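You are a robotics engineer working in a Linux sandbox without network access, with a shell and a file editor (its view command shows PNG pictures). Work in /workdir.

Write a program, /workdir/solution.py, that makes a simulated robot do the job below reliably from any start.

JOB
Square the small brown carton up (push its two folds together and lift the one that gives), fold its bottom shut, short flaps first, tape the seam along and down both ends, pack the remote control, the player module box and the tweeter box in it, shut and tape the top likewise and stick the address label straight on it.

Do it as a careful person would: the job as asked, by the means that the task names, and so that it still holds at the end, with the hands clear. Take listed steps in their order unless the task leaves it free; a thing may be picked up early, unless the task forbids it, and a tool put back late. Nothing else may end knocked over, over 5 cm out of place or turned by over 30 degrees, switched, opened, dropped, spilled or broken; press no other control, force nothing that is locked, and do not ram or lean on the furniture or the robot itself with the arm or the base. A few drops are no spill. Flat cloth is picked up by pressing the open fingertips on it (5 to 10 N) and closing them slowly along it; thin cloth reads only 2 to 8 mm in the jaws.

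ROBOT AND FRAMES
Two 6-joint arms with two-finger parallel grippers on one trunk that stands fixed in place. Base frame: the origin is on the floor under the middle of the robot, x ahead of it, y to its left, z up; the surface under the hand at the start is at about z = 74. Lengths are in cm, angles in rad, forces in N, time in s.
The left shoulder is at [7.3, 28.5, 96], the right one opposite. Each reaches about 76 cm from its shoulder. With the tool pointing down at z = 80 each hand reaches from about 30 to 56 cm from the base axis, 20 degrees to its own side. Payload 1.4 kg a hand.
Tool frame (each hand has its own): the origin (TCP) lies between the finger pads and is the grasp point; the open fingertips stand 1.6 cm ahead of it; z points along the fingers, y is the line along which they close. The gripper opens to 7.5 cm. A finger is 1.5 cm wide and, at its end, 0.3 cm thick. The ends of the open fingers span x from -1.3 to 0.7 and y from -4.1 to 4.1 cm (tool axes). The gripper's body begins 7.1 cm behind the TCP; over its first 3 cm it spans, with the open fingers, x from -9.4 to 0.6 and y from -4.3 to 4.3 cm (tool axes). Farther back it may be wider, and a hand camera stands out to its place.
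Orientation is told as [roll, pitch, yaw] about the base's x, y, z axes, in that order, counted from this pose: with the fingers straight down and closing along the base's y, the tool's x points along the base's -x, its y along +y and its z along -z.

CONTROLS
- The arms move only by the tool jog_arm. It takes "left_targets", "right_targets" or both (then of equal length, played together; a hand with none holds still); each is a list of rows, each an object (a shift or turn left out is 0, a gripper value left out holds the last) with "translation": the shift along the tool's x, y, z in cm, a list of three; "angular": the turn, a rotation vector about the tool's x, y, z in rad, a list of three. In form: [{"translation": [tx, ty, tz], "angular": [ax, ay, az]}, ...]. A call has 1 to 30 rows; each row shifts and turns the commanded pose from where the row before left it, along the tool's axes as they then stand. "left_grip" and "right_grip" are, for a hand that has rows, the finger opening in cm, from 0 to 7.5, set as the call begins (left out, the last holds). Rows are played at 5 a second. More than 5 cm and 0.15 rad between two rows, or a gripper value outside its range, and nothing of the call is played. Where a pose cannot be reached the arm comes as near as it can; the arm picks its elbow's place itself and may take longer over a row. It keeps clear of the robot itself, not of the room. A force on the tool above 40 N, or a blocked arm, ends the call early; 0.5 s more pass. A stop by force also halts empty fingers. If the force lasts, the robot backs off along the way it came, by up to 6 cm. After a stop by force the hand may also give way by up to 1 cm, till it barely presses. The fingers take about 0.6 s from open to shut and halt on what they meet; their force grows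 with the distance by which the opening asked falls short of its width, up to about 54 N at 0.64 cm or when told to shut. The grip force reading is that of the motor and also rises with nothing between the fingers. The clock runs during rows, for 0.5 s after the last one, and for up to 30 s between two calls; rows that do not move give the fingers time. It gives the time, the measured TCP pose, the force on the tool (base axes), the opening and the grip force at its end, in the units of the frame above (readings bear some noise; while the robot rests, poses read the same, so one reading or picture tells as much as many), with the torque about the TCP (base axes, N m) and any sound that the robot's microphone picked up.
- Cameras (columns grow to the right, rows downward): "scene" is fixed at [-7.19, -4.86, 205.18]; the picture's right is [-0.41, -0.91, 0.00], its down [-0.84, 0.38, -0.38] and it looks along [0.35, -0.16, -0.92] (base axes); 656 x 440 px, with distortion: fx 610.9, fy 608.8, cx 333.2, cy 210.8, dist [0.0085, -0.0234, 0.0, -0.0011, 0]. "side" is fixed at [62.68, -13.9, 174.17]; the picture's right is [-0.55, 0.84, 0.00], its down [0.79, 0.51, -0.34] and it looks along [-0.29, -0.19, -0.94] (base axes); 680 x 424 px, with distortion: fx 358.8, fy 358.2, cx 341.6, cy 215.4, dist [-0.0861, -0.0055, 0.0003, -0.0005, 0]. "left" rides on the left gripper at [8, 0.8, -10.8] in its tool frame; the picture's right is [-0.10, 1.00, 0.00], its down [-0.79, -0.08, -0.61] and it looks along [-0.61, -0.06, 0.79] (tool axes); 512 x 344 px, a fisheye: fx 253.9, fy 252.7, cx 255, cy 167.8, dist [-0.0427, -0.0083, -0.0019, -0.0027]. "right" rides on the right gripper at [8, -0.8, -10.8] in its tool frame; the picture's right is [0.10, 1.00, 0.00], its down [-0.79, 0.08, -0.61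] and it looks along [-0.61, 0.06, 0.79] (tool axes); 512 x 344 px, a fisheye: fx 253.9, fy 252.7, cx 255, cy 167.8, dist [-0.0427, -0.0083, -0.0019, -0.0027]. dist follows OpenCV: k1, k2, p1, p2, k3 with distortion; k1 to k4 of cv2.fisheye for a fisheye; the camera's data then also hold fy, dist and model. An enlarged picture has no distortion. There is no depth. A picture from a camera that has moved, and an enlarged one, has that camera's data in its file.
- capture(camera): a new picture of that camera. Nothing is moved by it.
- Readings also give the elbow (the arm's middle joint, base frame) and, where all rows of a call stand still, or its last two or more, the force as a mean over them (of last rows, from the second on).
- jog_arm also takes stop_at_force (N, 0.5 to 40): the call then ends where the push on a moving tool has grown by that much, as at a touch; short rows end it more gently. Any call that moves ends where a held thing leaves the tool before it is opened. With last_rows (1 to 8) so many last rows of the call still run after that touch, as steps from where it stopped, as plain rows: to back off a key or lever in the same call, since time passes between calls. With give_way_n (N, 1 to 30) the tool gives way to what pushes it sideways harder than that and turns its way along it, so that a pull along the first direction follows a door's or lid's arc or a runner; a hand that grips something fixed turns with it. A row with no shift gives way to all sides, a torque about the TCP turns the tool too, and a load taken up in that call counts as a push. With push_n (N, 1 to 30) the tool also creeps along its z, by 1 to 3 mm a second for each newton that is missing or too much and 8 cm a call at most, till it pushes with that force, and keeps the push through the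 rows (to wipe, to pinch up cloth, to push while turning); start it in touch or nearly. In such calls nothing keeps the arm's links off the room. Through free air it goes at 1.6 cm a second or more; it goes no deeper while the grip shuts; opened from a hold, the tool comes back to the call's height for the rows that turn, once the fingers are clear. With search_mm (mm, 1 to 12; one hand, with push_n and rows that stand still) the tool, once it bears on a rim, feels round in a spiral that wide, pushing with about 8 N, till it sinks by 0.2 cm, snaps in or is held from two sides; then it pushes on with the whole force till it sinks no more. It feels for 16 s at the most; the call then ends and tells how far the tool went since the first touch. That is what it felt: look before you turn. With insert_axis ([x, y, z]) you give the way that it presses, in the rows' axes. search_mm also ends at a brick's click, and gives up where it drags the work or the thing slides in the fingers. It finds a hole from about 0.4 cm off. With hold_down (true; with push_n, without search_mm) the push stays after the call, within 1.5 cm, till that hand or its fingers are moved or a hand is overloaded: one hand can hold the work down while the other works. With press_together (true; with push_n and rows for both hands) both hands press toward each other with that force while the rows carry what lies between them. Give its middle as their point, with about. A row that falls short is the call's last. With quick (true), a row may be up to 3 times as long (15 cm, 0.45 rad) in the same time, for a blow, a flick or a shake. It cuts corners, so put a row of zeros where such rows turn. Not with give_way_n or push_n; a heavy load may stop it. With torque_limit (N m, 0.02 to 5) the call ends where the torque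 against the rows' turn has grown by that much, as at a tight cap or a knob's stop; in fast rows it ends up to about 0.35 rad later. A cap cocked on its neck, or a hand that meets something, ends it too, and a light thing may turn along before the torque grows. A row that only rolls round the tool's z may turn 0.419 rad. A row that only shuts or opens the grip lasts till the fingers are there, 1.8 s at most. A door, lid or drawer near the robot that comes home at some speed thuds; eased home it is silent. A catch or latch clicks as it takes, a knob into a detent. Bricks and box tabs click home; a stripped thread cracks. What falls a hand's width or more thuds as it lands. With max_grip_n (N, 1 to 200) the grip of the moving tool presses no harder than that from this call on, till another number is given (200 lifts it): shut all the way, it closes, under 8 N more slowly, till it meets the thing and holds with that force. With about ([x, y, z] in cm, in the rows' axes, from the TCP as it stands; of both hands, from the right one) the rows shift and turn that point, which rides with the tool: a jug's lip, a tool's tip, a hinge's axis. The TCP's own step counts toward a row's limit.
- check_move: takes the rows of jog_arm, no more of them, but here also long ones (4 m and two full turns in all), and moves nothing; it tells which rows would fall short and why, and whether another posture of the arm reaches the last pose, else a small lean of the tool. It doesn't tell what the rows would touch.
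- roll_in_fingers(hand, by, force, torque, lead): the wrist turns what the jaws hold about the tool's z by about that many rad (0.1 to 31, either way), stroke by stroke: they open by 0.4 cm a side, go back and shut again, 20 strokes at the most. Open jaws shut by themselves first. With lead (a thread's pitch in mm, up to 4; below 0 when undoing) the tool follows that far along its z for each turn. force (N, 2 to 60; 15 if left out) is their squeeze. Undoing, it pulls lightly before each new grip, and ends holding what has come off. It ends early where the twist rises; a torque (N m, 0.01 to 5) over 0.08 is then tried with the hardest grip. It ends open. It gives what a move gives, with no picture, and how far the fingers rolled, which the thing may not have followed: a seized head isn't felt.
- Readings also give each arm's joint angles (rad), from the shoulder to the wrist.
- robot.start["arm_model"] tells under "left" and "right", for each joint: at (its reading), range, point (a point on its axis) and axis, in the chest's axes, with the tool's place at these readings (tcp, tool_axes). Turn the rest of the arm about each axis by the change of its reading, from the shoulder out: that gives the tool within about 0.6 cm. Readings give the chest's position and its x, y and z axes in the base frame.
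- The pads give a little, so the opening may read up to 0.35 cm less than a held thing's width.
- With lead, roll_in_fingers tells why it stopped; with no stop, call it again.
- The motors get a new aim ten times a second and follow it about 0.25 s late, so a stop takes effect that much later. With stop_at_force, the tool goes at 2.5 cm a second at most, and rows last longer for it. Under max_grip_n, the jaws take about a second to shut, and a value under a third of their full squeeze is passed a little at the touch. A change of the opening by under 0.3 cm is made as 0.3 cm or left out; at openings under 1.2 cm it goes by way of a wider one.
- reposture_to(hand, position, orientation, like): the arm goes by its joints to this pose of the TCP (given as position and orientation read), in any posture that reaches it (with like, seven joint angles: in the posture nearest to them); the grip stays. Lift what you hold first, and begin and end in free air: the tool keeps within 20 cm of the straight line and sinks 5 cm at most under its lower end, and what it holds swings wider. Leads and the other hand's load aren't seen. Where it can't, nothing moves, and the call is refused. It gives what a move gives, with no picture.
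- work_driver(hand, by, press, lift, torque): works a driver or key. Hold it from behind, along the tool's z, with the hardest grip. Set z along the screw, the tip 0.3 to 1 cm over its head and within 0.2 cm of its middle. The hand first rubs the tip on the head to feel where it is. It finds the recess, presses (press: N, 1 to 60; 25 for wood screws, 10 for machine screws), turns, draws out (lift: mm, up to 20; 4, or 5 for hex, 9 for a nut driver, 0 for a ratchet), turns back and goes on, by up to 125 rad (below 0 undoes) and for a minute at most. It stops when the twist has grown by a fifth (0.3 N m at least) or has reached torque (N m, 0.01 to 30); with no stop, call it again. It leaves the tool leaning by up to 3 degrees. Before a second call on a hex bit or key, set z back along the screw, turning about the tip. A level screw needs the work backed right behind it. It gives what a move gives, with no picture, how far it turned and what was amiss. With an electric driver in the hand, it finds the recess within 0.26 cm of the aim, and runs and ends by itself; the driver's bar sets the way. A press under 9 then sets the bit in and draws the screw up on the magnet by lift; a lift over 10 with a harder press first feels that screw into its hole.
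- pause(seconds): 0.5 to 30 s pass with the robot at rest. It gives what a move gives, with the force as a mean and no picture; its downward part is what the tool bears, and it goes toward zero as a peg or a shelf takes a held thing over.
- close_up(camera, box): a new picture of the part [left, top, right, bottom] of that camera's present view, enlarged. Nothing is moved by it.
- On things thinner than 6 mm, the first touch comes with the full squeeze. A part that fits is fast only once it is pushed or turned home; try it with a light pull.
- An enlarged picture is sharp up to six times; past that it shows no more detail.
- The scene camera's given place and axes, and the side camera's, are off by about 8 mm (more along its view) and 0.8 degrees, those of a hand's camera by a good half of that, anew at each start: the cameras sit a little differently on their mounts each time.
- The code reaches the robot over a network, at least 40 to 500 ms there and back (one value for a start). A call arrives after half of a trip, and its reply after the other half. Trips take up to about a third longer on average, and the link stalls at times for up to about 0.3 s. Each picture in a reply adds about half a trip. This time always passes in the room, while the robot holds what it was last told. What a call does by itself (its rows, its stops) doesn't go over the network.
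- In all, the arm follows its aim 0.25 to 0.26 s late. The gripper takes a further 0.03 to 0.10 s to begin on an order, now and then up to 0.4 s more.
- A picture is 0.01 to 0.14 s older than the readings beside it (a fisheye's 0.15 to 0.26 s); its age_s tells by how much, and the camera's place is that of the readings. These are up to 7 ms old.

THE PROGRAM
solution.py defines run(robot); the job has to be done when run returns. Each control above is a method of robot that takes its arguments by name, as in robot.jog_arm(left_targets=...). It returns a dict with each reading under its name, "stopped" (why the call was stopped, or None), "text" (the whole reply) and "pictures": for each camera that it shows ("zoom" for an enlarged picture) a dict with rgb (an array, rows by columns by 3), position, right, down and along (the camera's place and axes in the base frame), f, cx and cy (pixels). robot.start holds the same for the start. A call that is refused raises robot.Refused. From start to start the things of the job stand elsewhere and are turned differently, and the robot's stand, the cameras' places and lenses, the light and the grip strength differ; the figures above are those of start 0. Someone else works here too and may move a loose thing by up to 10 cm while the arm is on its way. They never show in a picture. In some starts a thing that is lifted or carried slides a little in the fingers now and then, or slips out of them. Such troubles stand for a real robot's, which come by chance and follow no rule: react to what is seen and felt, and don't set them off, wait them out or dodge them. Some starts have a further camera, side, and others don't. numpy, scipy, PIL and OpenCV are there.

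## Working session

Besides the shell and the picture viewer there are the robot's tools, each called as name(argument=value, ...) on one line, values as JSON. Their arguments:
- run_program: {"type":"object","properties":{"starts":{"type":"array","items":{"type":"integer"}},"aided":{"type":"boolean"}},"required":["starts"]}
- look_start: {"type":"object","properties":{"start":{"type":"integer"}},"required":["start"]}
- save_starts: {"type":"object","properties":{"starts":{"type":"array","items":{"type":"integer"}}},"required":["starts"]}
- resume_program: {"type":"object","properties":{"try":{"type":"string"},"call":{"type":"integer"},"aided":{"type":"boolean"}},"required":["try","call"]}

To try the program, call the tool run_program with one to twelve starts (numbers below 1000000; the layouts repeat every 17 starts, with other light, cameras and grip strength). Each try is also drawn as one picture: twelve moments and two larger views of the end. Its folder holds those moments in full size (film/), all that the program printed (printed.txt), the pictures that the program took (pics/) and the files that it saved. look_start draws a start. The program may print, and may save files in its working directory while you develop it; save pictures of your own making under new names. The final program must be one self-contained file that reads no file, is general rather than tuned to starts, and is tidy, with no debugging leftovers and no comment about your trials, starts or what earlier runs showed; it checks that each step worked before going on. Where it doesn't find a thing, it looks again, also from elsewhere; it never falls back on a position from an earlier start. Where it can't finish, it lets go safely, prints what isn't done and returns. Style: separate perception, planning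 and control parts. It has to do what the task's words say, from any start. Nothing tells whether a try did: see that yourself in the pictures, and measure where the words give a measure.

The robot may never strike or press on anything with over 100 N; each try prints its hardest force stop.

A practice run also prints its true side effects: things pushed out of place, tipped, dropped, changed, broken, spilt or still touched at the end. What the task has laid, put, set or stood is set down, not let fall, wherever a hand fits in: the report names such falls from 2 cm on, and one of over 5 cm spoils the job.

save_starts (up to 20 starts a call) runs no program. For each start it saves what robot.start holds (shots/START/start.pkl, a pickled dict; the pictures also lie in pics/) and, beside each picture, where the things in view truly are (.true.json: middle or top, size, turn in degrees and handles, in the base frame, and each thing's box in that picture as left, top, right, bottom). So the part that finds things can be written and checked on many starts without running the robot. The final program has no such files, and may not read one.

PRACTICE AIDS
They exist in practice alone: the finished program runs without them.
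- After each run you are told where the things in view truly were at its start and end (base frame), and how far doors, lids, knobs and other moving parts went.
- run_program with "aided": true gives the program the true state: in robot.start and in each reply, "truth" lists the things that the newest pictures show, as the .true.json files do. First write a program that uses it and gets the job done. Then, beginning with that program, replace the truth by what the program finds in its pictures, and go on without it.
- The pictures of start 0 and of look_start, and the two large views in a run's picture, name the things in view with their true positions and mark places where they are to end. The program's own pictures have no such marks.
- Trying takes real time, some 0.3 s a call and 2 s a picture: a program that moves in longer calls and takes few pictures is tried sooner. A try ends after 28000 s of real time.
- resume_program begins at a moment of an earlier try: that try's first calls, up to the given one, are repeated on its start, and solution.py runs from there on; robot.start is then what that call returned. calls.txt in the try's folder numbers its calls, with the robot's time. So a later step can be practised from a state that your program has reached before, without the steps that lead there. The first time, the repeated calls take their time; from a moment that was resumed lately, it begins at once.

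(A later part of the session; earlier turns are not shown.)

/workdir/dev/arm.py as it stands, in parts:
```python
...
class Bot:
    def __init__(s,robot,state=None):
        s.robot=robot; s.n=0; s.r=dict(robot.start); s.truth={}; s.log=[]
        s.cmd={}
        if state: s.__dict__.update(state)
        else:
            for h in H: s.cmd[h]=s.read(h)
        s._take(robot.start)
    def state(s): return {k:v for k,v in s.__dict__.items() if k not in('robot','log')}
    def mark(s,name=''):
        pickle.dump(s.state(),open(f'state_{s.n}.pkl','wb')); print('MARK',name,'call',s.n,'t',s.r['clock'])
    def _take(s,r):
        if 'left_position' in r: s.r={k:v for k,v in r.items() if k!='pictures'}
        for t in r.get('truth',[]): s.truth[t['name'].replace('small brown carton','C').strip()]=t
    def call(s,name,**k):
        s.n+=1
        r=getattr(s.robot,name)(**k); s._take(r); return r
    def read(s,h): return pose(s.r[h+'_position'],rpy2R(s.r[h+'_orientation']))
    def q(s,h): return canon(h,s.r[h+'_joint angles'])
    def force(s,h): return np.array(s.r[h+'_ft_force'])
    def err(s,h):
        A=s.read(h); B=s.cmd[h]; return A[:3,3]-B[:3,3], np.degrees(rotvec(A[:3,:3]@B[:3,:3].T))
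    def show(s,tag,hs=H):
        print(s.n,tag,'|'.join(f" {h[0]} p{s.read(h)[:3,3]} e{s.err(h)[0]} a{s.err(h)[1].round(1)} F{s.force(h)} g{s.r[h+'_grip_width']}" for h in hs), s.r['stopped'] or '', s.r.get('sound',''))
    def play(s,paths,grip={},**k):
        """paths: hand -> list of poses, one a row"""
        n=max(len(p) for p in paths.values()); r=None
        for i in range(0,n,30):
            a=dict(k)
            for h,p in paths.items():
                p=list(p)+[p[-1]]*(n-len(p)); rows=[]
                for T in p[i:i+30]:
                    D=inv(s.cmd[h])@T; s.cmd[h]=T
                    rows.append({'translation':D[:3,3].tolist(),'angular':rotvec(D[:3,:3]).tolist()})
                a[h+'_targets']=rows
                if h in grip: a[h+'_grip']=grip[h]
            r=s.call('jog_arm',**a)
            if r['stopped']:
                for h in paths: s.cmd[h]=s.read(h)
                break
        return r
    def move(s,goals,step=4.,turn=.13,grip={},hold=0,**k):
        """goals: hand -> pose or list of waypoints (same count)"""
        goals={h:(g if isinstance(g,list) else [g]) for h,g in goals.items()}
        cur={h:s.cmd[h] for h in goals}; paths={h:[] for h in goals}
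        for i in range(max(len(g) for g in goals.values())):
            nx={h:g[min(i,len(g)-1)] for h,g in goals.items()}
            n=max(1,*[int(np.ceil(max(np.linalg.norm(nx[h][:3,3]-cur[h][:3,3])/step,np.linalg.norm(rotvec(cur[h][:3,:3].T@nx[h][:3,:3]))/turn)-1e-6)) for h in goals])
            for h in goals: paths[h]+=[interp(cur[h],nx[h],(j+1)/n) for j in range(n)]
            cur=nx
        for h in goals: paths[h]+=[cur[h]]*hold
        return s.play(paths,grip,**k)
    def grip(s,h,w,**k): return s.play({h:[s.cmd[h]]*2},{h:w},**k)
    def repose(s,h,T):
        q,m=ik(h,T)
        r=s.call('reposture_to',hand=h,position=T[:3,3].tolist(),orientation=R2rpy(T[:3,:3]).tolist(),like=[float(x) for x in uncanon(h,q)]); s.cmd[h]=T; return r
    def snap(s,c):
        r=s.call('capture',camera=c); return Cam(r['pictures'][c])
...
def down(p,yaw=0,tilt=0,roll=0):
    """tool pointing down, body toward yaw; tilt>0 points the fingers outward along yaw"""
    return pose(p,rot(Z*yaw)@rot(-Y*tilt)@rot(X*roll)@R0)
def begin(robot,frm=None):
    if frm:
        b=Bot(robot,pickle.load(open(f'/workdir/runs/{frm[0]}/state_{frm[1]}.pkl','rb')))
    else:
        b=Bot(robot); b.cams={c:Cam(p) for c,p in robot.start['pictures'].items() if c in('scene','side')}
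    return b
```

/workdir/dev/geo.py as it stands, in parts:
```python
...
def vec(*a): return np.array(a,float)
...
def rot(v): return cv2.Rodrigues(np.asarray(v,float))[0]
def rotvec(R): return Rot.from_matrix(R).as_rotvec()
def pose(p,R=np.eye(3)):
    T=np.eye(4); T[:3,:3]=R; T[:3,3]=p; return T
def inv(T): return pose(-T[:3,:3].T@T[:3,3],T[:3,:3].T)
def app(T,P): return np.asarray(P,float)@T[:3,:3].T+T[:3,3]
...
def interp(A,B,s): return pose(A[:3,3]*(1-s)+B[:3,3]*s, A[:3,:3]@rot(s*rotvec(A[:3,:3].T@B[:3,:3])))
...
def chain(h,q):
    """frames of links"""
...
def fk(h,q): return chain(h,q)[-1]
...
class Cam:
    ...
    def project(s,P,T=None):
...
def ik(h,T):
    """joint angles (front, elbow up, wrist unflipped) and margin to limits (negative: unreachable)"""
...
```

View /workdir/tmp/a.png

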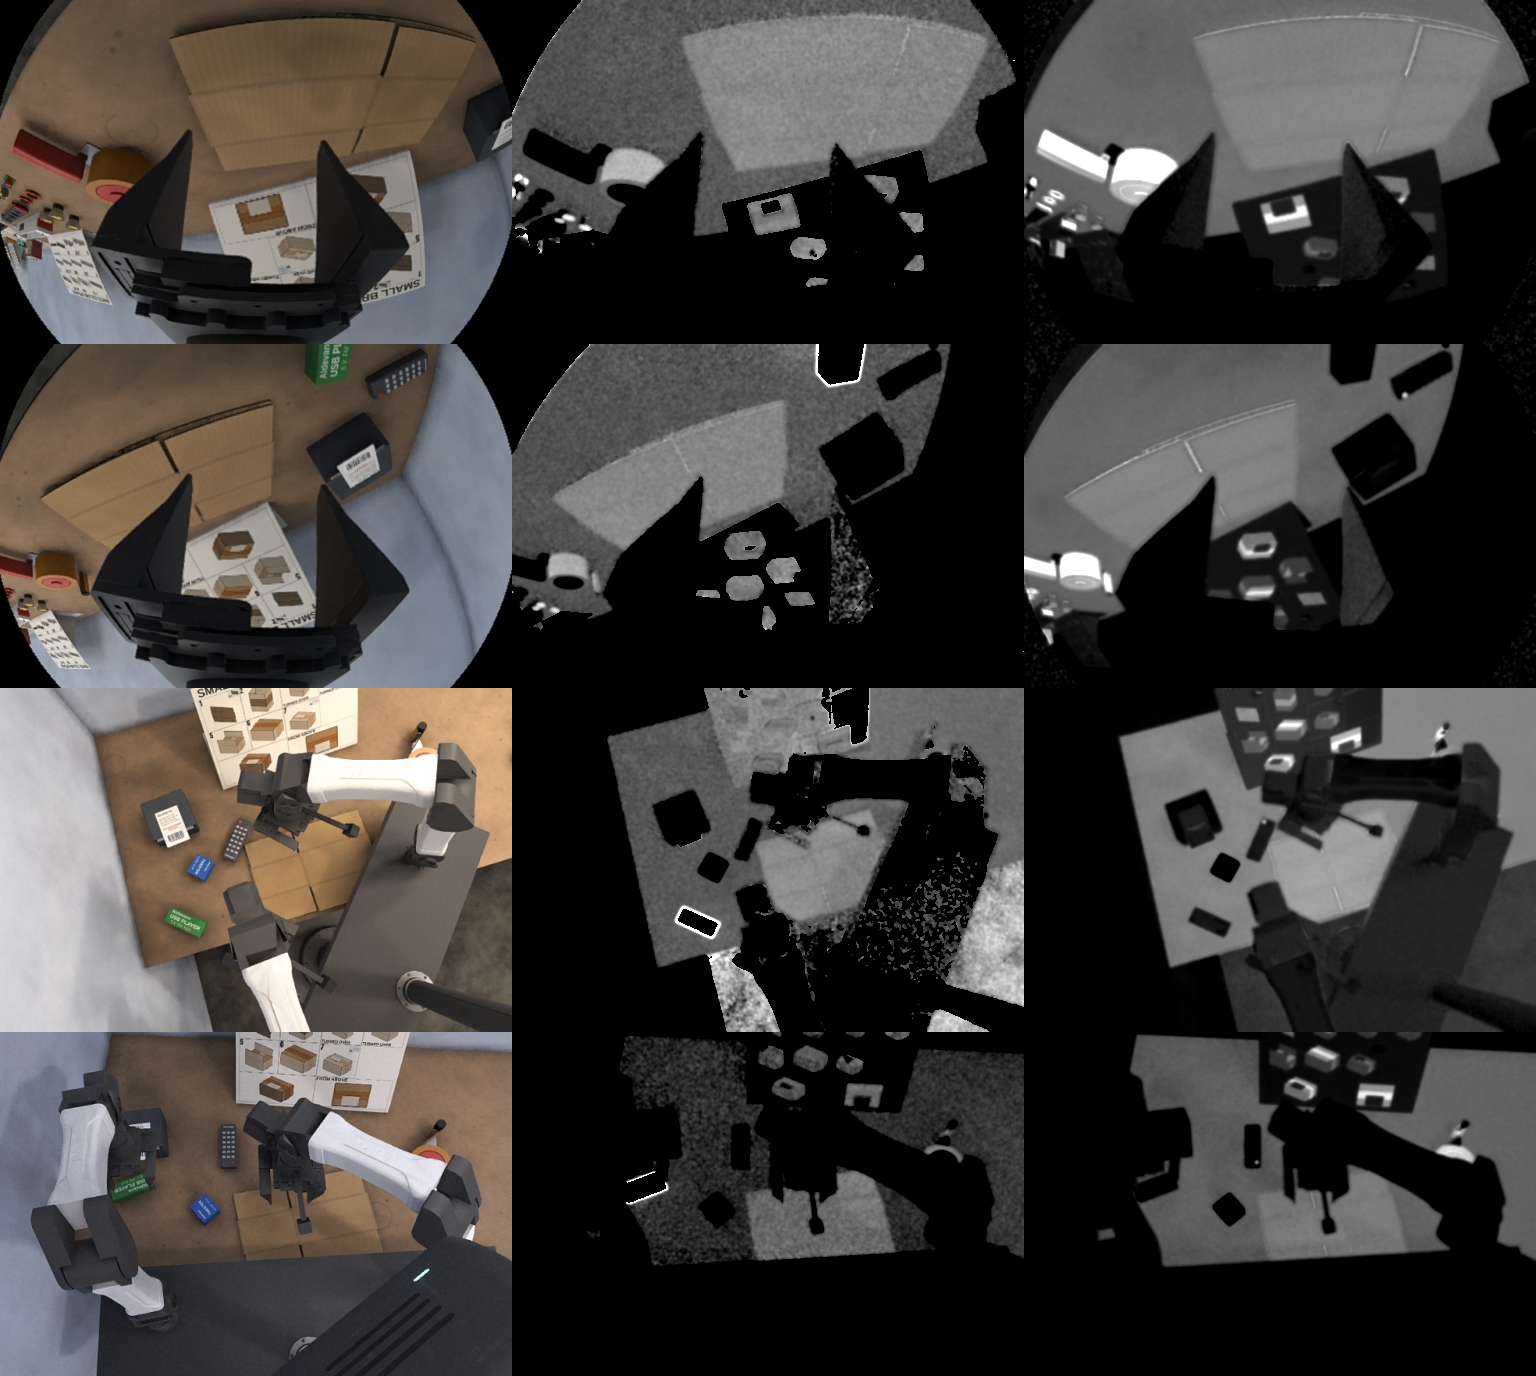

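```bash
cd /workdir; cat > tmp/cal1.py <<'E'
import sys; sys.path.insert(0,'dev')
from geo import *
import pickle
from scipy.optimize import least_squares
from scipy.ndimage import map_coordinates as mc
np.set_printoptions(precision=2,suppress=True,linewidth=200)
def feats(rgb):
    l=np.log(cv2.GaussianBlur(rgb.astype(np.float32),(0,0),.8)+4); R,G,B=l[...,0],l[...,1],l[...,2]
    return (G-B)-.45*(R-B), R-B, l.mean(-1)
def outline(F):
    segs=[((-10.1,-4.6),(-10.1,4.6),.0,.75,(-1,0)),((24.1,-4.6),(24.1,4.6),.45,1.3,(1,0))]
    out=[]
    for s in(1,-1):
        out+=[((-9,s*11.9),(3,s*11.9),0,.4,(0,s)),((5,s*11.9),(23,s*11.9),.9,1.3,(0,s)),((-9.85,s*5.5),(-9.85,s*11),0,.75,(-1,0)),((23.85,s*5.5),(23.85,s*11),.45,1.3,(1,0))]
    P=[];Q=[];N=[]
    for a,b,z0,z1,n in segs+out:
        for t in np.linspace(0,1,int(np.hypot(a[0]-b[0],a[1]-b[1])*1.5)):
            p=np.array(a)*(1-t)+np.array(b)*t; P.append([*p,z0]);Q.append([*p,z1]);N.append([*n,0])
    return app(F,P),app(F,Q),np.array(N)@F[:3,:3].T
def fitcam(c,F,T0):
    y,sat,lum=feats(c.rgb); P0,P1,N=outline(F); x=np.zeros(6)
    mk=lambda x:pose(T0[:3,3]+x[:3],rot(x[3:])@T0[:3,:3])
    for rng in(30,20,10,5,3,3):
        T=mk(x); facing=((T[:3,3]-P0)*N).sum(1)>0; P=np.where(facing[:,None],P0,P1)
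        uv=c.project(P,T); t=c.project(P+np.cross(N,Z)*.1,T)-uv; n=np.stack([t[:,1],-t[:,0]],1); n/=np.linalg.norm(n,axis=1,keepdims=True)
        n*=np.sign((n*(c.project(P+N*.1,T)-uv)).sum(1))[:,None]
        s=np.arange(-rng-4,rng+4.1,.5); S=uv[:,None]+n[:,None]*s[None,:,None]
        g=lambda im:mc(im,[S[...,1],S[...,0]],order=1,cval=-1)
        v=g(y); ok=(g(sat)>.3)
        k=np.r_[np.ones(6),0,-np.ones(6)]/6
        d=np.array([np.correlate(a,k,'same') for a in v]); okk=np.array([np.convolve(a,np.ones(15),'same')>14.5 for a in ok])
        d[~okk]=0; i=d.argmax(1); good=d.max(1)>.035
        E=S[np.arange(len(S)),i]
        f=lambda x:np.r_[((c.project(P[good],mk(x))-E[good])*n[good]).sum(1),x[:3]/1.,x[3:]/.08]
        r=least_squares(f,x,loss='cauchy',f_scale=max(.7,rng/6)); x=r.x
    cov=np.linalg.inv(r.jac.T@r.jac)
    return mk(x),good.sum(),np.median(np.abs(r.fun[:-6])),np.sqrt(np.diag(cov)),(P[good],E[good],n[good])
if __name__=='__main__':
    data,truth=pickle.load(open(sys.argv[1],'rb'))
    ins=truth['C inside']; a=np.radians(ins['yaw']); F=pose([*ins['top'][:2],74],rot(Z*a))@pose([0,4.2,0])
    obs=[]
    for d in data:
        c=d['cam']; T,n,res,sd,o=fitcam(c,F,c.T); obs.append(o)
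        D=T@inv(c.T); tool_=D@d['read']
        print(d['q'],n,round(res,2),'dp',tool_[:3,3]-d['read'][:3,3],'da',np.degrees(rotvec(D[:3,:3])).round(1),'tool',np.degrees(d['read'][:3,:3].T@rotvec(D[:3,:3])).round(1),'sd',sd[:3].max().round(2),np.degrees(sd[3:].max()).round(1))
    pickle.dump(obs,open('tmp/obs.pkl','wb'))
E
python3 tmp/cal1.py runs/005_start12/data.pkl
```

```text
[0.59 0.16 2.14 0.57 0.3  1.17] 25 0.2 dp [-0.32  0.58  4.25] da [0.4 4.2 2.8] tool [ 1.   4.  -2.8] sd 3.36 4.5
[ 0.5   0.41  1.75  0.69  0.07 -0.5 ] 1 3.5 dp [-0.  0.  0.] da [0. 0. 0.] tool [0. 0. 0.] sd 1.0 4.6
[ 0.49  0.63  1.28  1.37  0.   -0.99] 0 nan dp [0. 0. 0.] da [0. 0. 0.] tool [0. 0. 0.] sd 1.0 4.6
[ 0.52  0.01  2.14  0.74  0.38 -0.78] 9 0.27 dp [0.06 0.58 0.07] da [-0.4 -1.1  3. ] tool [ 1.4 -1.3 -2.6] sd 1.0 1.3
[ 0.23  0.45  1.73  1.04 -0.15 -0.4 ] 6 0.07 dp [-2.24 -0.89 16.23] da [-5.8  7.8  5.5] tool [ 0.2 10.5 -3.9] sd 1.51 3.0
[1.03 0.45 1.61 0.68 0.37 1.58] 35 0.31 dp [-0.14  0.92  3.35] da [1.  2.5 3.7] tool [-0.4  3.9 -2.4] sd 3.92 3.3
[ 0.33  0.73  0.89  1.31 -0.29 -0.06] 0 nan dp [ 0. -0.  0.] da [0. 0. 0.] tool [0. 0. 0.] sd 1.0 4.6
[0.54 0.42 1.7  0.51 0.07 0.33] 7 0.11 dp [ 0.06 -0.14  3.22] da [ 2.9 -1.8 -0.9] tool [-1.8 -2.4  1.8] sd 1.22 2.5
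[ 0.47  0.32  1.73  0.5   0.26 -0.17] 1 0.02 dp [-0.29  0.21 -0.16] da [0.6 1.3 0.6] tool [-1.4  0.6 -0.1] sd 1.0 4.5
[ 0.62  0.52  1.51  0.82  0.12 -1.17] 0 nan dp [0. 0. 0.] da [-0. -0.  0.] tool [ 0.  0. -0.] sd 1.0 4.6
[ 0.34  0.3   1.96  0.38  0.1  -0.49] 9 0.22 dp [-0.3   0.33  0.21] da [-0.5 -1.6  3.4] tool [ 0.2 -1.8 -3.3] sd 0.97 5.2
[0.59 0.37 1.35 1.15 0.16 1.34] 1 0.0 dp [-0.04 -0.12  0.04] da [-0.5  0.1 -0.1] tool [ 0.4 -0.3 -0. ] sd 1.0 4.5
[ 0.5   0.18  1.74  0.52 -0.02 -0.52] 2 0.03 dp [ 0.76 -0.26  0.65] da [-2.8 -9.  -0.2] tool [ 7.8 -3.  -4.3] sd 1.1 4.6
[ 0.36 -0.27  2.09  1.01  0.24 -0.42] 6 0.0 dp [-0.21  0.6   0.14] da [-0.1 -0.9  3.9] tool [-0.  -1.9 -3.5] sd 1.0 4.7
[ 0.24  0.41  1.42  1.12 -0.29 -0.06] 1 0.01 dp [0.05 0.35 0.23] da [ 1.2 -0.5  0.5] tool [-1.1 -0.7 -0.5] sd 1.0 4.5
[ 0.44  0.98  0.85  1.26 -0.4  -0.57] 0 nan dp [0. 0. 0.] da [ 0. -0.  0.] tool [-0. -0. -0.] sd 1.0 4.6
[1.13 0.7  1.12 1.21 0.71 0.86] 5 0.3 dp [0.03 0.34 0.07] da [-1.6 -0.3  2.1] tool [ 0.2 -0.8 -2.5] sd 1.0 5.3
[ 0.46  0.52  1.55  0.94  0.14 -0.43] 3 0.05 dp [0.03 0.46 0.67] da [ 2.6 -0.9  0.5] tool [-0.9 -2.6 -0. ] sd 0.9 4.0
[-0.01  0.46  1.55  0.9  -0.32  0.98] 1 0.01 dp [-0.08 -0.23  0.  ] da [-0.8  0.3 -0.2] tool [ 0.6 -0.5  0. ] sd 1.0 4.5
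[ 0.52  0.76  0.94  1.39 -0.07  1.31] 3 0.05 dp [ 0.5   0.13 -0.03] da [-0.1 -1.   1.3] tool [-0.6 -0.6 -1.3] sd 1.0 3.4
[ 0.68 -0.05  1.99  0.99  0.15 -0.85] 0 nan dp [ 0. -0.  0.] da [0. 0. 0.] tool [0. 0. 0.] sd 1.0 4.6
[ 0.69  1.03  0.7   1.3  -0.11 -0.06] 5 0.08 dp [0.17 0.21 0.19] da [-0.4 -2.8  3.7] tool [ 1.8 -1.4 -4.1] sd 1.12 4.7
[0.67 0.81 0.8  1.44 0.25 0.21] 1 0.0 dp [ 0.05 -0.03  0.03] da [-0.1 -0.2 -0.1] tool [ 0.2 -0.1  0.1] sd 1.0 4.4
[0.98 0.25 1.7  0.89 0.63 1.27] 0 nan dp [ 0. -0. -0.] da [0. 0. 0.] tool [0. 0. 0.] sd 1.0 4.6
numpy/_core/fromnumeric.py:3860: RuntimeWarning: Mean of empty slice.
  return _methods._mean(a, axis=axis, dtype=dtype,
numpy/_core/_methods.py:144: RuntimeWarning: invalid value encountered in scalar divide
  ret = ret.dtype.type(ret / rcount)
```

```bash
cd /workdir; python3 - <<'E'
import sys; sys.path.insert(0,'tmp')
from cal1 import *
im=cv2.imread('runs/005_start12/pics/008_right.png')[...,::-1]
l=np.log(im.astype(float)+4)
for n,p in (('carton',(slice(60,90),slice(260,330))),('table',(slice(40,90),slice(100,150)))):
    print(n,im[p].reshape(-1,3).mean(0),l[p].reshape(-1,3).mean(0),[f[p].mean().round(3) for f in feats(im)],[f[p].std().round(3) for f in feats(im)])
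E
sed -i 's/return (G-B)-.45\*(R-B)/return (G-B)-.3*(R-B)/; s/d.max(1)>.035/d.max(1)>.025/; s/k=np.r_\[np.ones(6),0,-np.ones(6)\]\/6/k=np.r_[np.ones(7),0,-np.ones(7)]\/7/' tmp/cal1.py;  python3 tmp/cal1.py runs/005_start12/data.pkl 2>/dev/null
```

```text
carton [100.61  81.14  58.82] [4.65 4.44 4.14] [np.float32(0.075), np.float32(0.51), np.float32(4.41)] [np.float32(0.004), np.float32(0.01), np.float32(0.058)]
table [98.07 80.7  64.78] [4.62 4.44 4.23] [np.float32(0.031), np.float32(0.394), np.float32(4.431)] [np.float32(0.004), np.float32(0.01), np.float32(0.046)]
[0.59 0.16 2.14 0.57 0.3  1.17] 142 0.49 dp [-0.13  0.33  1.01] da [-2.  -0.5  2.7] tool [ 0.2 -1.2 -3.2] sd 0.22 0.3
[ 0.5   0.41  1.75  0.69  0.07 -0.5 ] 87 0.51 dp [0.3  1.01 0.36] da [-0.9 -2.3  3.4] tool [ 1.6 -1.1 -3.7] sd 0.45 0.7
[ 0.49  0.63  1.28  1.37  0.   -0.99] 120 0.54 dp [ 0.16  0.85 -0.07] da [ 1.2 -2.1  3.1] tool [ 2.2 -1.  -3. ] sd 0.71 1.3
[ 0.52  0.01  2.14  0.74  0.38 -0.78] 106 0.52 dp [0.18 0.54 0.25] da [-0.5 -0.9  3.3] tool [ 1.3 -1.2 -3. ] sd 0.38 0.6
[ 0.23  0.45  1.73  1.04 -0.15 -0.4 ] 75 0.48 dp [ 0.25  0.22 -0.11] da [ 0.6 -3.2  3.5] tool [ 1.4 -2.3 -3.9] sd 0.4 0.7
[1.03 0.45 1.61 0.68 0.37 1.58] 123 0.51 dp [0.07 0.51 0.1 ] da [-2.7 -1.5  2.6] tool [ 0.2 -1.5 -3.7] sd 0.38 0.5
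[ 0.33  0.73  0.89  1.31 -0.29 -0.06] 84 0.54 dp [0.05 0.15 0.1 ] da [-0.3 -4.   2.9] tool [ 1.1 -2.6 -4.1] sd 0.8 1.1
[0.54 0.42 1.7  0.51 0.07 0.33] 89 0.55 dp [0.07 0.17 0.57] da [-2.  -2.5  2.5] tool [ 0.8 -1.7 -3.5] sd 0.77 0.9
[ 0.47  0.32  1.73  0.5   0.26 -0.17] 90 0.46 dp [0.4  0.81 0.31] da [-1.9 -1.6  3.1] tool [ 0.6 -1.5 -3.6] sd 0.49 0.6
[ 0.62  0.52  1.51  0.82  0.12 -1.17] 96 0.51 dp [-0.3   0.55  0.35] da [-0.4 -2.4  3. ] tool [ 2.3 -0.1 -3.2] sd 0.42 0.7
[ 0.34  0.3   1.96  0.38  0.1  -0.49] 121 0.51 dp [-0.03  0.28  0.52] da [-1.3 -2.2  3.1] tool [ 1.1 -1.7 -3.5] sd 0.3 0.6
[0.59 0.37 1.35 1.15 0.16 1.34] 98 0.51 dp [-0.12 -0.05  0.31] da [-1.4 -2.1  3.4] tool [-1.2 -1.7 -3.7] sd 0.66 0.9
[ 0.5   0.18  1.74  0.52 -0.02 -0.52] 67 0.53 dp [-0.01  0.2   0.65] da [-1.4 -3.1  2.9] tool [ 1.1 -1.6 -4. ] sd 0.58 0.8
[ 0.36 -0.27  2.09  1.01  0.24 -0.42] 103 0.48 dp [0.62 0.32 0.22] da [-0.3 -1.3  3.9] tool [ 0.4 -2.  -3.5] sd 0.41 0.6
[ 0.24  0.41  1.42  1.12 -0.29 -0.06] 108 0.55 dp [ 0.23 -0.06 -0.14] da [-0.  -3.7  3.1] tool [ 0.4 -2.5 -4.1] sd 0.35 0.6
[ 0.44  0.98  0.85  1.26 -0.4  -0.57] 72 0.5 dp [ 0.48  0.88 -0.04] da [-0.1 -3.5  2.8] tool [ 2.1 -0.7 -3.8] sd 0.37 0.7
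[1.13 0.7  1.12 1.21 0.71 0.86] 93 0.52 dp [-0.29  0.33  0.97] da [-1.9  0.4  3.8] tool [-0.8 -0.7 -4.1] sd 0.74 0.8
[ 0.46  0.52  1.55  0.94  0.14 -0.43] 113 0.53 dp [0.23 0.34 0.16] da [ 0.  -1.9  3.3] tool [ 1.3 -1.8 -3.1] sd 0.38 0.7
[-0.01  0.46  1.55  0.9  -0.32  0.98] 62 0.51 dp [ 0.17 -0.13  0.77] da [-1.5 -0.5  2.7] tool [ 0.8 -0.4 -3. ] sd 0.88 1.8
[ 0.52  0.76  0.94  1.39 -0.07  1.31] 116 0.47 dp [ 0.34 -0.22  0.23] da [ 0.1 -1.5  3.5] tool [-1.  -0.7 -3.6] sd 0.4 0.5
[ 0.68 -0.05  1.99  0.99  0.15 -0.85] 116 0.5 dp [0.39 0.7  0.37] da [ 0.  -1.5  3.6] tool [ 1.3 -1.  -3.5] sd 0.3 0.5
[ 0.69  1.03  0.7   1.3  -0.11 -0.06] 73 0.5 dp [0.55 0.48 0.  ] da [ 0.3 -2.   4.1] tool [ 0.7 -1.2 -4.4] sd 0.52 0.8
[0.67 0.81 0.8  1.44 0.25 0.21] 92 0.5 dp [0.47 0.29 0.27] da [ 0.1 -1.   3.8] tool [-0.2 -1.7 -3.5] sd 0.73 0.8
[0.98 0.25 1.7  0.89 0.63 1.27] 101 0.56 dp [-1.17  1.04  0.23] da [-3.6 -1.9  3. ] tool [-0.  -2.6 -4.3] sd 0.45 0.5
```

```bash
cd /workdir; cat > tmp/cal2.py <<'E'
import sys; sys.path.insert(0,'tmp')
from cal1 import *
data,truth=pickle.load(open(sys.argv[1],'rb')); obs=pickle.load(open('tmp/obs.pkl','rb'))
h=data[0]['h']
mount=inv(data[0]['read'])@data[0]['cam'].T
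def grav(q):
    F=chain(h,q); pts=[app(F[1],[0,0,13]),app(F[2],[-6,0,12]),app(F[3],[0,0,4]),app(F[5],[0,0,4])]; m=[1.4,1.,.4,1.]; lk=[1,2,3,5]
    ax=[F[0][:3,2],F[1][:3,1],F[2][:3,1],F[3][:3,1],F[4][:3,0],F[5][:3,2]]
    return np.array([sum(ax[j]@np.cross(p-F[j][:3,3],-Z*mm*.098) for p,mm,l in zip(pts,m,lk) if l>=j) for j in range(6)])
for d in data: d['q']=ik(h,d['read'])[0]; d['g']=grav(d['q'])
for i,d in enumerate(data): d['dir']=np.sign(d['q']-data[i-1]['q'])
def model(x,d,mode):
    q=d['q']+x[:6]
    if mode>=1: q=q+x[15:21]*d['g']
    if mode>=2: q=q+x[21:27]*d['dir']
    return fk(h,q)@pose(x[6:9],rot(x[9:12]))@mount
for mode in (0,1,2):
    pri=np.r_[[.06]*6,[.4]*3,[.008]*3,.1,.1,.008,[.02]*6,[.02]*6]
    def f(x):
        out=[]
        W=pose([47,-5,0])@pose([x[12],x[13],0],rot(Z*x[14]))@pose([-47,5,0])
        for d,(P,E,n) in zip(data,obs): out.append(((d['cam'].project(app(W,P),model(x,d,mode))-E)*n).sum(1))
        return np.r_[np.concatenate(out),x/pri]
    r=least_squares(f,np.zeros(27),loss='soft_l1',f_scale=1.); x=r.x; sd=np.sqrt(np.diag(np.linalg.inv(r.jac.T@r.jac)))
    print(mode,'med',np.median(np.abs(r.fun[:-27])).round(3),'cost',r.cost.round(),'off',np.degrees(x[:6]),'sd',np.degrees(sd[:6]),'\n  mount',x[6:9],np.degrees(x[9:12]),'carton',x[12:15],'\n  grav',np.degrees(x[15:21]),'lash',np.degrees(x[21:27]))
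    print('  tcp err',np.array([fk(h,d['q'])[:3,3]*-1+(model(x,d,mode)@inv(pose(x[6:9],rot(x[9:12]))@mount))[:3,3] for d in data[:5]]).ravel())
E
python3 tmp/cal2.py runs/005_start12/data.pkl
```

```text
0 med 0.818 cost 1152.0 off [ 0.38  0.62 -0.32 -1.    0.37 -3.61] sd [0.13 0.06 0.09 0.07 0.03 0.46] 
  mount [-0.15 -0.01 -0.59] [ 0.01 -1.   -0.04] carton [0.05 0.01 0.01] 
  grav [0. 0. 0. 0. 0. 0.] lash [0. 0. 0. 0. 0. 0.]
  tcp err [ 0.22  0.15 -0.13  0.61  0.25 -0.12  0.68  0.36 -0.38  0.67  0.3   0.08  0.63  0.   -0.36]
1 med 0.745 cost 1035.0 off [ 0.31 -0.62  1.51 -1.74  0.25 -3.77] sd [0.13 0.19 0.24 0.09 0.03 0.46] 
  mount [-0.25 -0.   -0.61] [ 0.05 -0.71 -0.05] carton [-0.02 -0.04  0.01] 
  grav [-0.    0.07 -0.15  0.21 -0.44  0.  ] lash [0. 0. 0. 0. 0. 0.]
  tcp err [ 0.   -0.04 -0.15  0.42  0.11 -0.15  0.56  0.28 -0.49  0.47  0.13  0.03  0.41 -0.05 -0.45]
2 med 0.703 cost 995.0 off [ 0.32 -0.22  0.99 -1.76  0.25 -3.71] sd [0.14 0.21 0.26 0.11 0.03 0.46] 
  mount [-0.25  0.01 -0.63] [ 0.1  -0.71 -0.05] carton [0.1  0.02 0.01] 
  grav [-0.    0.05 -0.1   0.11 -0.66  0.  ] lash [-0.06  0.   -0.   -0.02 -0.04 -0.18]
  tcp err [ 0.12  0.07 -0.18  0.52  0.22 -0.19  0.63  0.37 -0.54  0.6   0.16  0.02  0.54  0.01 -0.49]
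```

```bash
cd /workdir; cat > dev/dcal.py <<'E'
# development calibration against the true carton pose
from geo import *
from scipy.optimize import least_squares
from scipy.ndimage import map_coordinates as mc
def feats(rgb):
    l=np.log(cv2.GaussianBlur(rgb.astype(np.float32),(0,0),.8)+4); R,G,B=l[...,0],l[...,1],l[...,2]
    return (G-B)-.3*(R-B), R-B, l.mean(-1)
def outline(F):
    segs=[((-10.1,-4.6),(-10.1,4.6),.0,.75,(-1,0)),((24.1,-4.6),(24.1,4.6),.45,1.3,(1,0))]
    for s in(1,-1):
        segs+=[((-9,s*11.9),(3,s*11.9),0,.4,(0,s)),((5,s*11.9),(23,s*11.9),.9,1.3,(0,s)),((-9.85,s*5.5),(-9.85,s*11),0,.75,(-1,0)),((23.85,s*5.5),(23.85,s*11),.45,1.3,(1,0))]
    P=[];Q=[];N=[]
    for a,b,z0,z1,n in segs:
        for t in np.linspace(0,1,int(np.hypot(a[0]-b[0],a[1]-b[1])*1.5)):
            p=np.array(a)*(1-t)+np.array(b)*t; P.append([*p,z0]);Q.append([*p,z1]);N.append([*n,0])
    return app(F,P),app(F,Q),np.array(N)@F[:3,:3].T
def match(c,ft,F,T,rng):
    y,sat,lum=ft; P0,P1,N=outline(F)
    facing=((T[:3,3]-P0)*N).sum(1)>0; P=np.where(facing[:,None],P0,P1)
    uv=c.project(P,T); t=c.project(P+np.cross(N,Z)*.1,T)-uv; n=np.stack([t[:,1],-t[:,0]],1); n/=np.linalg.norm(n,axis=1,keepdims=True)
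    n*=np.sign((n*(c.project(P+N*.1,T)-uv)).sum(1))[:,None]
    s=np.arange(-rng-4,rng+4.1,.5); S=uv[:,None]+n[:,None]*s[None,:,None]
    g=lambda im:mc(im,[S[...,1],S[...,0]],order=1,cval=-1)
    v=g(y); ok=(g(sat)>.25)
    k=np.r_[np.ones(7),0,-np.ones(7)]/7
    d=np.array([np.correlate(a,k,'same') for a in v]); okk=np.array([np.convolve(a,np.ones(15),'same')>14.5 for a in ok])
    d[~okk]=0; i=d.argmax(1); good=d.max(1)>.025
    return P[good],S[np.arange(len(S)),i][good],n[good]
def calibrate(h,data,F):
    mount=inv(data[0]['read'])@data[0]['cam'].T
    for d in data: d['q']=ik(h,d['read'])[0]; d['ft']=feats(d['cam'].rgb)
    model=lambda x,d: fk(h,d['q']+x[:6])@pose(x[6:9],rot(x[9:12]))@mount
    pri=np.r_[.005,.005,.005,.04,.04,.06,[.4]*3,[.008]*3]; x=np.zeros(12)
    for rng in (30,20,10,5,3):
        obs=[match(d['cam'],d['ft'],F,model(x,d),rng) for d in data]
        f=lambda x:np.r_[np.concatenate([((d['cam'].project(P,model(x,d))-E)*n).sum(1) for d,(P,E,n) in zip(data,obs)])*.3,x/pri]
        r=least_squares(f,x,loss='cauchy',f_scale=max(.7,rng/12)); x=r.x
    print(h,'cal',np.degrees(x[:6]),x[6:9],np.degrees(x[9:]),'res',np.median(np.abs(r.fun[:-12])/.3).round(2),len(r.fun))
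    return x[:6],pose(x[6:9],rot(x[9:12]))@mount
def flat_frame(truth):
    ins=truth['C inside']; return pose([*ins['top'][:2],74],rot(Z*np.radians(ins['yaw'])))@pose([0,4.2,0])
E
python3 - <<'E'
s=open('dev/arm.py').read()
s=s.replace("        s.cmd={}\n","        s.cmd={}; s.off={h:np.zeros(6) for h in H}; s.bias={h:np.eye(4) for h in H}; s.aim={}\n")
s=s.replace("for h in H: s.cmd[h]=s.read(h)\n        s._take","for h in H: s.cmd[h]=s.read(h); s.aim[h]=s.read(h)\n        s._take")
s=s.replace("""    def q(s,h)""","""    def true(s,h): return fk(h,ik(h,s.read(h))[0]+s.off[h])
    def tocmd(s,h,T):
        q,m=ik(h,T)
        if m<-.02: print('UNREACHABLE',h,T[:3,3],q,round(m,2)); return inv(s.bias[h])@s.read(h)@inv(s.true(h))@T
        return inv(s.bias[h])@fk(h,q-s.off[h])
    def learn(s,h,g=.5):
        D=inv(s.bias[h]@s.cmd[h])@s.read(h); s.bias[h]=s.bias[h]@s.cmd[h]@interp(np.eye(4),D,g)@inv(s.cmd[h])
    def angles(s):
        return ' '.join(f"{''.join(w[0] for w in k.split()[1:])}{'' if 'back' not in k else 'k'}={t['now']:.0f}" for k,t in sorted(s.truth.items()) if 'now' in t)
    def q(s,h)""")
s=s.replace("A=s.read(h); B=s.cmd[h];","A=s.true(h); B=s.aim[h];")
s=s.replace("p{s.read(h)[:3,3]} e","p{s.true(h)[:3,3].round(1)} e")
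s=s.replace("""                for T in p[i:i+30]:
""","""                way[h]=[s.cmd[h]]
                for T in p[i:i+30]:
                    s.aim[h]=T; T=s.tocmd(h,T); way[h].append(T)
""").replace("a=dict(k)\n","a=dict(k); way={}\n")
s=s.replace("for h in paths: s.cmd[h]=s.read(h)\n","""for h in paths:
                    now=inv(s.bias[h])@s.read(h); C=[interp(A,B,x) for A,B in zip(way[h],way[h][1:]) for x in np.linspace(0,1,11)]
                    s.cmd[h]=min(C,key=lambda T:np.linalg.norm(T[:3,3]-now[:3,3])+10*np.linalg.norm(T[:3,:3]-now[:3,:3]))
                    s.aim[h]=fk(h,ik(h,s.bias[h]@s.cmd[h])[0]+s.off[h])
                print('STOP',r['stopped'][:150])
""")
s=s.replace("cur={h:s.cmd[h] for","cur={h:s.aim[h] for").replace("s.play({h:[s.cmd[h]]*2},{h:w}","s.play({h:[s.aim[h]]*2},{h:w}")
s=s.replace("; s.cmd[h]=T; return r","; s.cmd[h]=inv(s.bias[h])@T; s.aim[h]=s.true(h); return r")
s=s.replace("s.r['stopped'] or '', s.r.get('sound','')","s.r.get('sound',''),s.angles()")
s=s.replace("step=4.,turn=.13","step=4.,turn=.12")
open('dev/arm.py','w').write(s)
E
cat > solution.py <<'E'
import sys; sys.path.insert(0,'/workdir/dev'); sys.dont_write_bytecode=True
from arm import *
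import dcal
def run(robot):
    b=begin(robot); F=dcal.flat_frame(b.truth); b.F=F; b.mount={}
    park={'left':down([30,28,99],0),'right':down([30,-30,99],0)}
    for h,s in(('right',-1),('left',1)):
        data=[]
        for p,yaw,tilt,roll in [((38,0,92),0,.2,0),((38,8*s,90),-s*1.2,.3,0),((42,-3*s,94),-s*1.0,-.1,0),((36,4*s,88),s*.2,.5,s*.3),((40,-6*s,90),-s*.4,.0,-s*.3)]:
            b.move({h:down(p,yaw,tilt,roll)},hold=1); b.learn(h,.4); data.append(dict(read=b.read(h),cam=b.snap(h)))
        b.off[h],b.mount[h]=dcal.calibrate(h,data,F); b.aim[h]=b.true(h)
        b.move({h:park[h]}); b.show('park',[h])
    b.snap('scene'); b.snap('side'); b.move({h:park[h] for h in H})
    b.mark('cal')
    u,v=F[:3,0],F[:3,1]; yaw=np.arctan2(v[1],v[0])
    def tip(h,uu,zz,lean):
        R=down([0,0,0],yaw,0,lean)[:3,:3]; p=app(F,[uu,0,zz])
        return pose(p-R@vec(-.3,0,1.6),R)
    lean={'left':-.6,'right':.7}
    print([ik(h,tip(h,uu,0,lean[h])) for h,uu in(('left',-11),('right',25))])
    b.move({'left':tip('left',-12,6,-.6),'right':tip('right',26,6,.7)},grip={h:0 for h in H}); b.show('above')
    for h,uu in(('left',-12),('right',26)):
        b.move({h:tip(h,uu,-1.5,lean[h])},step=.4,stop_at_force=6); b.show('touch',[h]); print('tip z',app(b.true(h),[-.3,0,1.6]))
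    b.mark('touched')
    b.move({'left':tip('left',-10.5,.3,-.6),'right':tip('right',24.6,.3,.7)},step=.4); b.show('near')
    b.snap('left'); b.snap('right')
    for uu,zz in((24.1,.3),(23.7,.5),(23.5,1.2),(23.3,2.2)):
        b.move({'right':tip('right',uu,zz,.7)},step=.3,hold=1); b.show('push')
    b.snap('right'); b.snap('scene')
    for th in (20,40,60,90):
        t0=np.radians(th)
        b.move({'right':tip('right',10+13*np.cos(t0)+.4*np.sin(t0),.3+13*np.sin(t0)-.4*np.cos(t0),.7)},step=.7,hold=1); b.show(f'arc {th}')
    b.mark('square')
    b.snap('right'); b.snap('scene')
    b.move({'right':tip('right',18,14,.7)},step=.7,hold=5); b.show('released')
    b.call('pause',seconds=10); b.show('waited',['right'])
    b.snap('scene')
E
```

```text
(no output)
```

run_program(starts=[12], aided=true)

```text
start 12: the program crashed; ended at 11 s after 9 calls; force stops 0; side effects: none; picture: runs/006_start12/film.png
truly, at the start (base frame, cm): remote control middle [46.0, 34.4, 74.9], turned -169.0 degrees; small brown carton inside top [45.6, 2.7, 81.3], turned -110.0 degrees; player module box middle [35.8, 23.0, 75.4], turned 163.0 degrees; tweeter box middle [35.4, 35.7, 75.8], turned 145.0 degrees; address label middle [55.7, 22.3, 81.5], turned -79.0 degrees; small brown carton back bottom flap middle [37.0, -9.1, 75.1], turned to 0.0 degrees (shut 90.0, open 0.0); small brown carton right bottom flap middle [36.4, -12.1, 74.4], turned to -0.0 degrees (shut 90.0, open 0.0); small brown carton front bottom flap middle [41.7, 4.1, 74.2], turned to 0.0 degrees (shut 90.0, open 0.0); small brown carton left bottom flap middle [43.1, 6.8, 74.8], turned to 0.0 degrees (shut 90.0, open 0.0); small brown carton back wall middle [44.9, -11.9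, 75.1], turned to 178.0 degrees (shut 90.0, open 0.0); small brown carton left wall middle [50.6, 4.1, 74.8], turned to 2.0 degrees (shut 90.0, open 0.0); label feeder middle [58.9, 22.9, 77.7], turned -79.0 degrees; small brown carton back top flap middle [52.8, -14.7, 75.1], turned to 0.0 degrees (shut 90.0, open 0.0); small brown carton front top flap middle [57.5, -1.5, 74.2], turned to 0.0 degrees (shut 90.0, open 0.0); small brown carton left top flap middle [58.2, 1.4, 74.8], turned to 0.0 degrees (shut 90.0, open 0.0); red tape gun middle [39.8, -39.8, 76.9], turned 7.0 degrees
truly, at the end (base frame, cm): remote control middle [46.0, 34.4, 74.9], turned -169.0 degrees; small brown carton inside top [45.6, 2.7, 81.3], turned -110.0 degrees; player module box middle [35.8, 23.0, 75.4], turned 163.0 degrees; tweeter box middle [35.4, 35.7, 75.8], turned 145.0 degrees; address label middle [55.7, 22.3, 81.5], turned -79.0 degrees; small brown carton front bottom flap middle [41.7, 4.1, 74.2], turned to 0.0 degrees (shut 90.0, open 0.0); small brown carton left bottom flap middle [43.1, 6.8, 74.8], turned to 0.0 degrees (shut 90.0, open 0.0); small brown carton back bottom flap middle [37.0, -9.1, 75.1], turned to 0.0 degrees (shut 90.0, open 0.0); small brown carton left wall middle [50.6, 4.1, 74.8], turned to 2.0 degrees (shut 90.0, open 0.0); small brown carton back wall middle [44.9, -11.9, 75.1], turned to 178.0 degrees (shut 90.0, open 0.0); small brown carton right bottom flap middle [36.4, -12.1, 74.4], turned to -0.0 degrees (shut 90.0, open 0.0); small brown carton left top flap middle [58.2, 1.4, 74.8], turned to 0.0 degrees (shut 90.0, open 0.0); small brown carton front top flap middle [57.5, -1.5, 74.2], turned to 0.0 degrees (shut 90.0, open 0.0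); small brown carton back top flap middle [52.8, -14.7, 75.1], turned to 0.0 degrees (shut 90.0, open 0.0); label feeder middle [58.9, 22.9, 77.7], turned -79.0 degrees; carton leaflet middle [75.5, -16.1, 87.3], turned -91.0 degrees
truly, parts that move: small brown carton back bottom flap turns from 90 (shut) to 0 (open) degrees: 0 at the start, 0 to 0 on the way, 0 at the end; small brown carton right bottom flap turns from 90 (shut) to 0 (open) degrees: -0 at the start, -0 to -0 on the way, -0 at the end; small brown carton front bottom flap turns from 90 (shut) to 0 (open) degrees: 0 at the start, 0 to 0 on the way, 0 at the end; small brown carton left bottom flap turns from 90 (shut) to 0 (open) degrees: 0 at the start, 0 to 0 on the way, 0 at the end; small brown carton back wall turns from 90 (shut) to 0 (open) degrees: 178 at the start, 178 to 178 on the way, 178 at the end; small brown carton left wall turns from 90 (shut) to 0 (open) degrees: 2 at the start, 2 to 2 on the way, 2 at the end; small brown carton back top flap turns from 90 (shut) to 0 (open) degrees: 0 at the start, 0 to 0 on the way, 0 at the end; small brown carton front top flap turns from 90 (shut) to 0 (open) degrees: 0 at the start, 0 to 0 on the way, 0 at the end
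UNREACHABLE right [41.    0.25 93.  ] [ 0.74  1.16  0.24  1.74 -0.01 -0.31] -0.21
UNREACHABLE right [42.  3. 94.] [ 0.77  1.19  0.24  1.81  0.02 -0.23] -0.59
UNREACHABLE right [42.  3. 94.] [ 0.77  1.19  0.24  1.81  0.02 -0.23] -0.59
UNREACHABLE right [41.5   2.42 93.5 ] [ 0.77  1.18  0.24  1.78  0.06 -0.12] -0.44
UNREACHABLE right [41.    1.83 93.  ] [ 0.77  1.18  0.24  1.75  0.1  -0.02] -0.29
UNREACHABLE right [40.5   1.25 92.5 ] [0.78 1.18 0.24 1.73 0.14 0.09] -0.19
UNREACHABLE right [40.    0.67 92.  ] [0.78 1.17 0.24 1.71 0.19 0.2 ] -0.17
UNREACHABLE right [40.  6. 90.] [ 0.69  1.23  0.24  1.58 -0.29  0.31] -0.06
UNREACHABLE right [40.  6. 90.] [ 0.69  1.23  0.24  1.58 -0.29  0.31] -0.06
Traceback (most recent call last):
  File "solution.py", line 10, in run
    b.move({h:down(p,yaw,tilt,roll)},hold=1); b.learn(h,.4); data.append(dict(read=b.read(h),cam=b.snap(h)))
    ~~~~~~^^^^^^^^^^^^^^^^^^^^^^^^^^^^^^^^^^
  File "/workdir/dev/arm.py", line 71, in move
    return s.play(paths,grip,**k)
           ~~~~~~^^^^^^^^^^^^^^^^
  File "/workdir/dev/arm.py", line 52, in play
    r=s.call('jog_arm',**a)
  File "/workdir/dev/arm.py", line 21, in call
    r=getattr(s.robot,name)(**k); s._take(r); return r
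Refused: row 1 steps farther than a row can; nothing moved
```

```bash
cd /workdir; cat > tmp/maps.py <<'E'
import sys; sys.path.insert(0,'dev')
from geo import *
import pickle
S=3.0
xs=np.arange(105,-15,-1/S); ys=np.arange(60,-85,-1/S)
G=np.stack([*np.meshgrid(xs,ys,indexing='ij'),np.full((len(xs),len(ys)),74.5)],-1)
px=lambda p:(int((60-p[1])*S),int((105-p[0])*S))
out=[]
for s in range(17):
    best=np.zeros(G.shape,np.float32); sc=np.full(G.shape[:2],-9.)
    for k in (s,s+17,s+34):
        st=pickle.load(open(f'shots/{k}/start.pkl','rb'))
        for c in('scene','side'):
            cam=Cam(st['pictures'][c]); uv=cam.project(G).astype(np.float32)
            im=cv2.remap(cam.rgb.astype(np.float32),uv[...,0],uv[...,1],cv2.INTER_LINEAR)
            l=np.log(im+4); col=np.minimum(l.max(-1)-l.min(-1),.35)
            d=G-cam.T[:3,3]; steep=-d[...,2]/np.linalg.norm(d,axis=-1)
            v=cv2.GaussianBlur(col,(0,0),2)+.3*steep-9*(im.sum(-1)==0)
            m=v>sc; best[m]=(im*110/np.mean(cam.rgb))[m]; sc[m]=v[m]
    im=np.ascontiguousarray(np.clip(best,0,255).astype(np.uint8)[...,::-1])
    for y in(30,-30): cv2.circle(im,px((6,y)),int(50*S),(0,255,255),1); cv2.circle(im,px((6,y)),5,(0,255,255),-1)
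    cv2.line(im,px((16,40)),px((16,-40)),(255,255,0),1)
    cv2.putText(im,str(s),(5,25),0,.9,(255,255,255),2); out.append(im)
out+=[out[0]*0]*3
cv2.imwrite('tmp/a.png',np.vstack([np.hstack(out[i:i+4]) for i in range(0,20,4)]))
E
python3 tmp/maps.py
```

```text
(no output)
```

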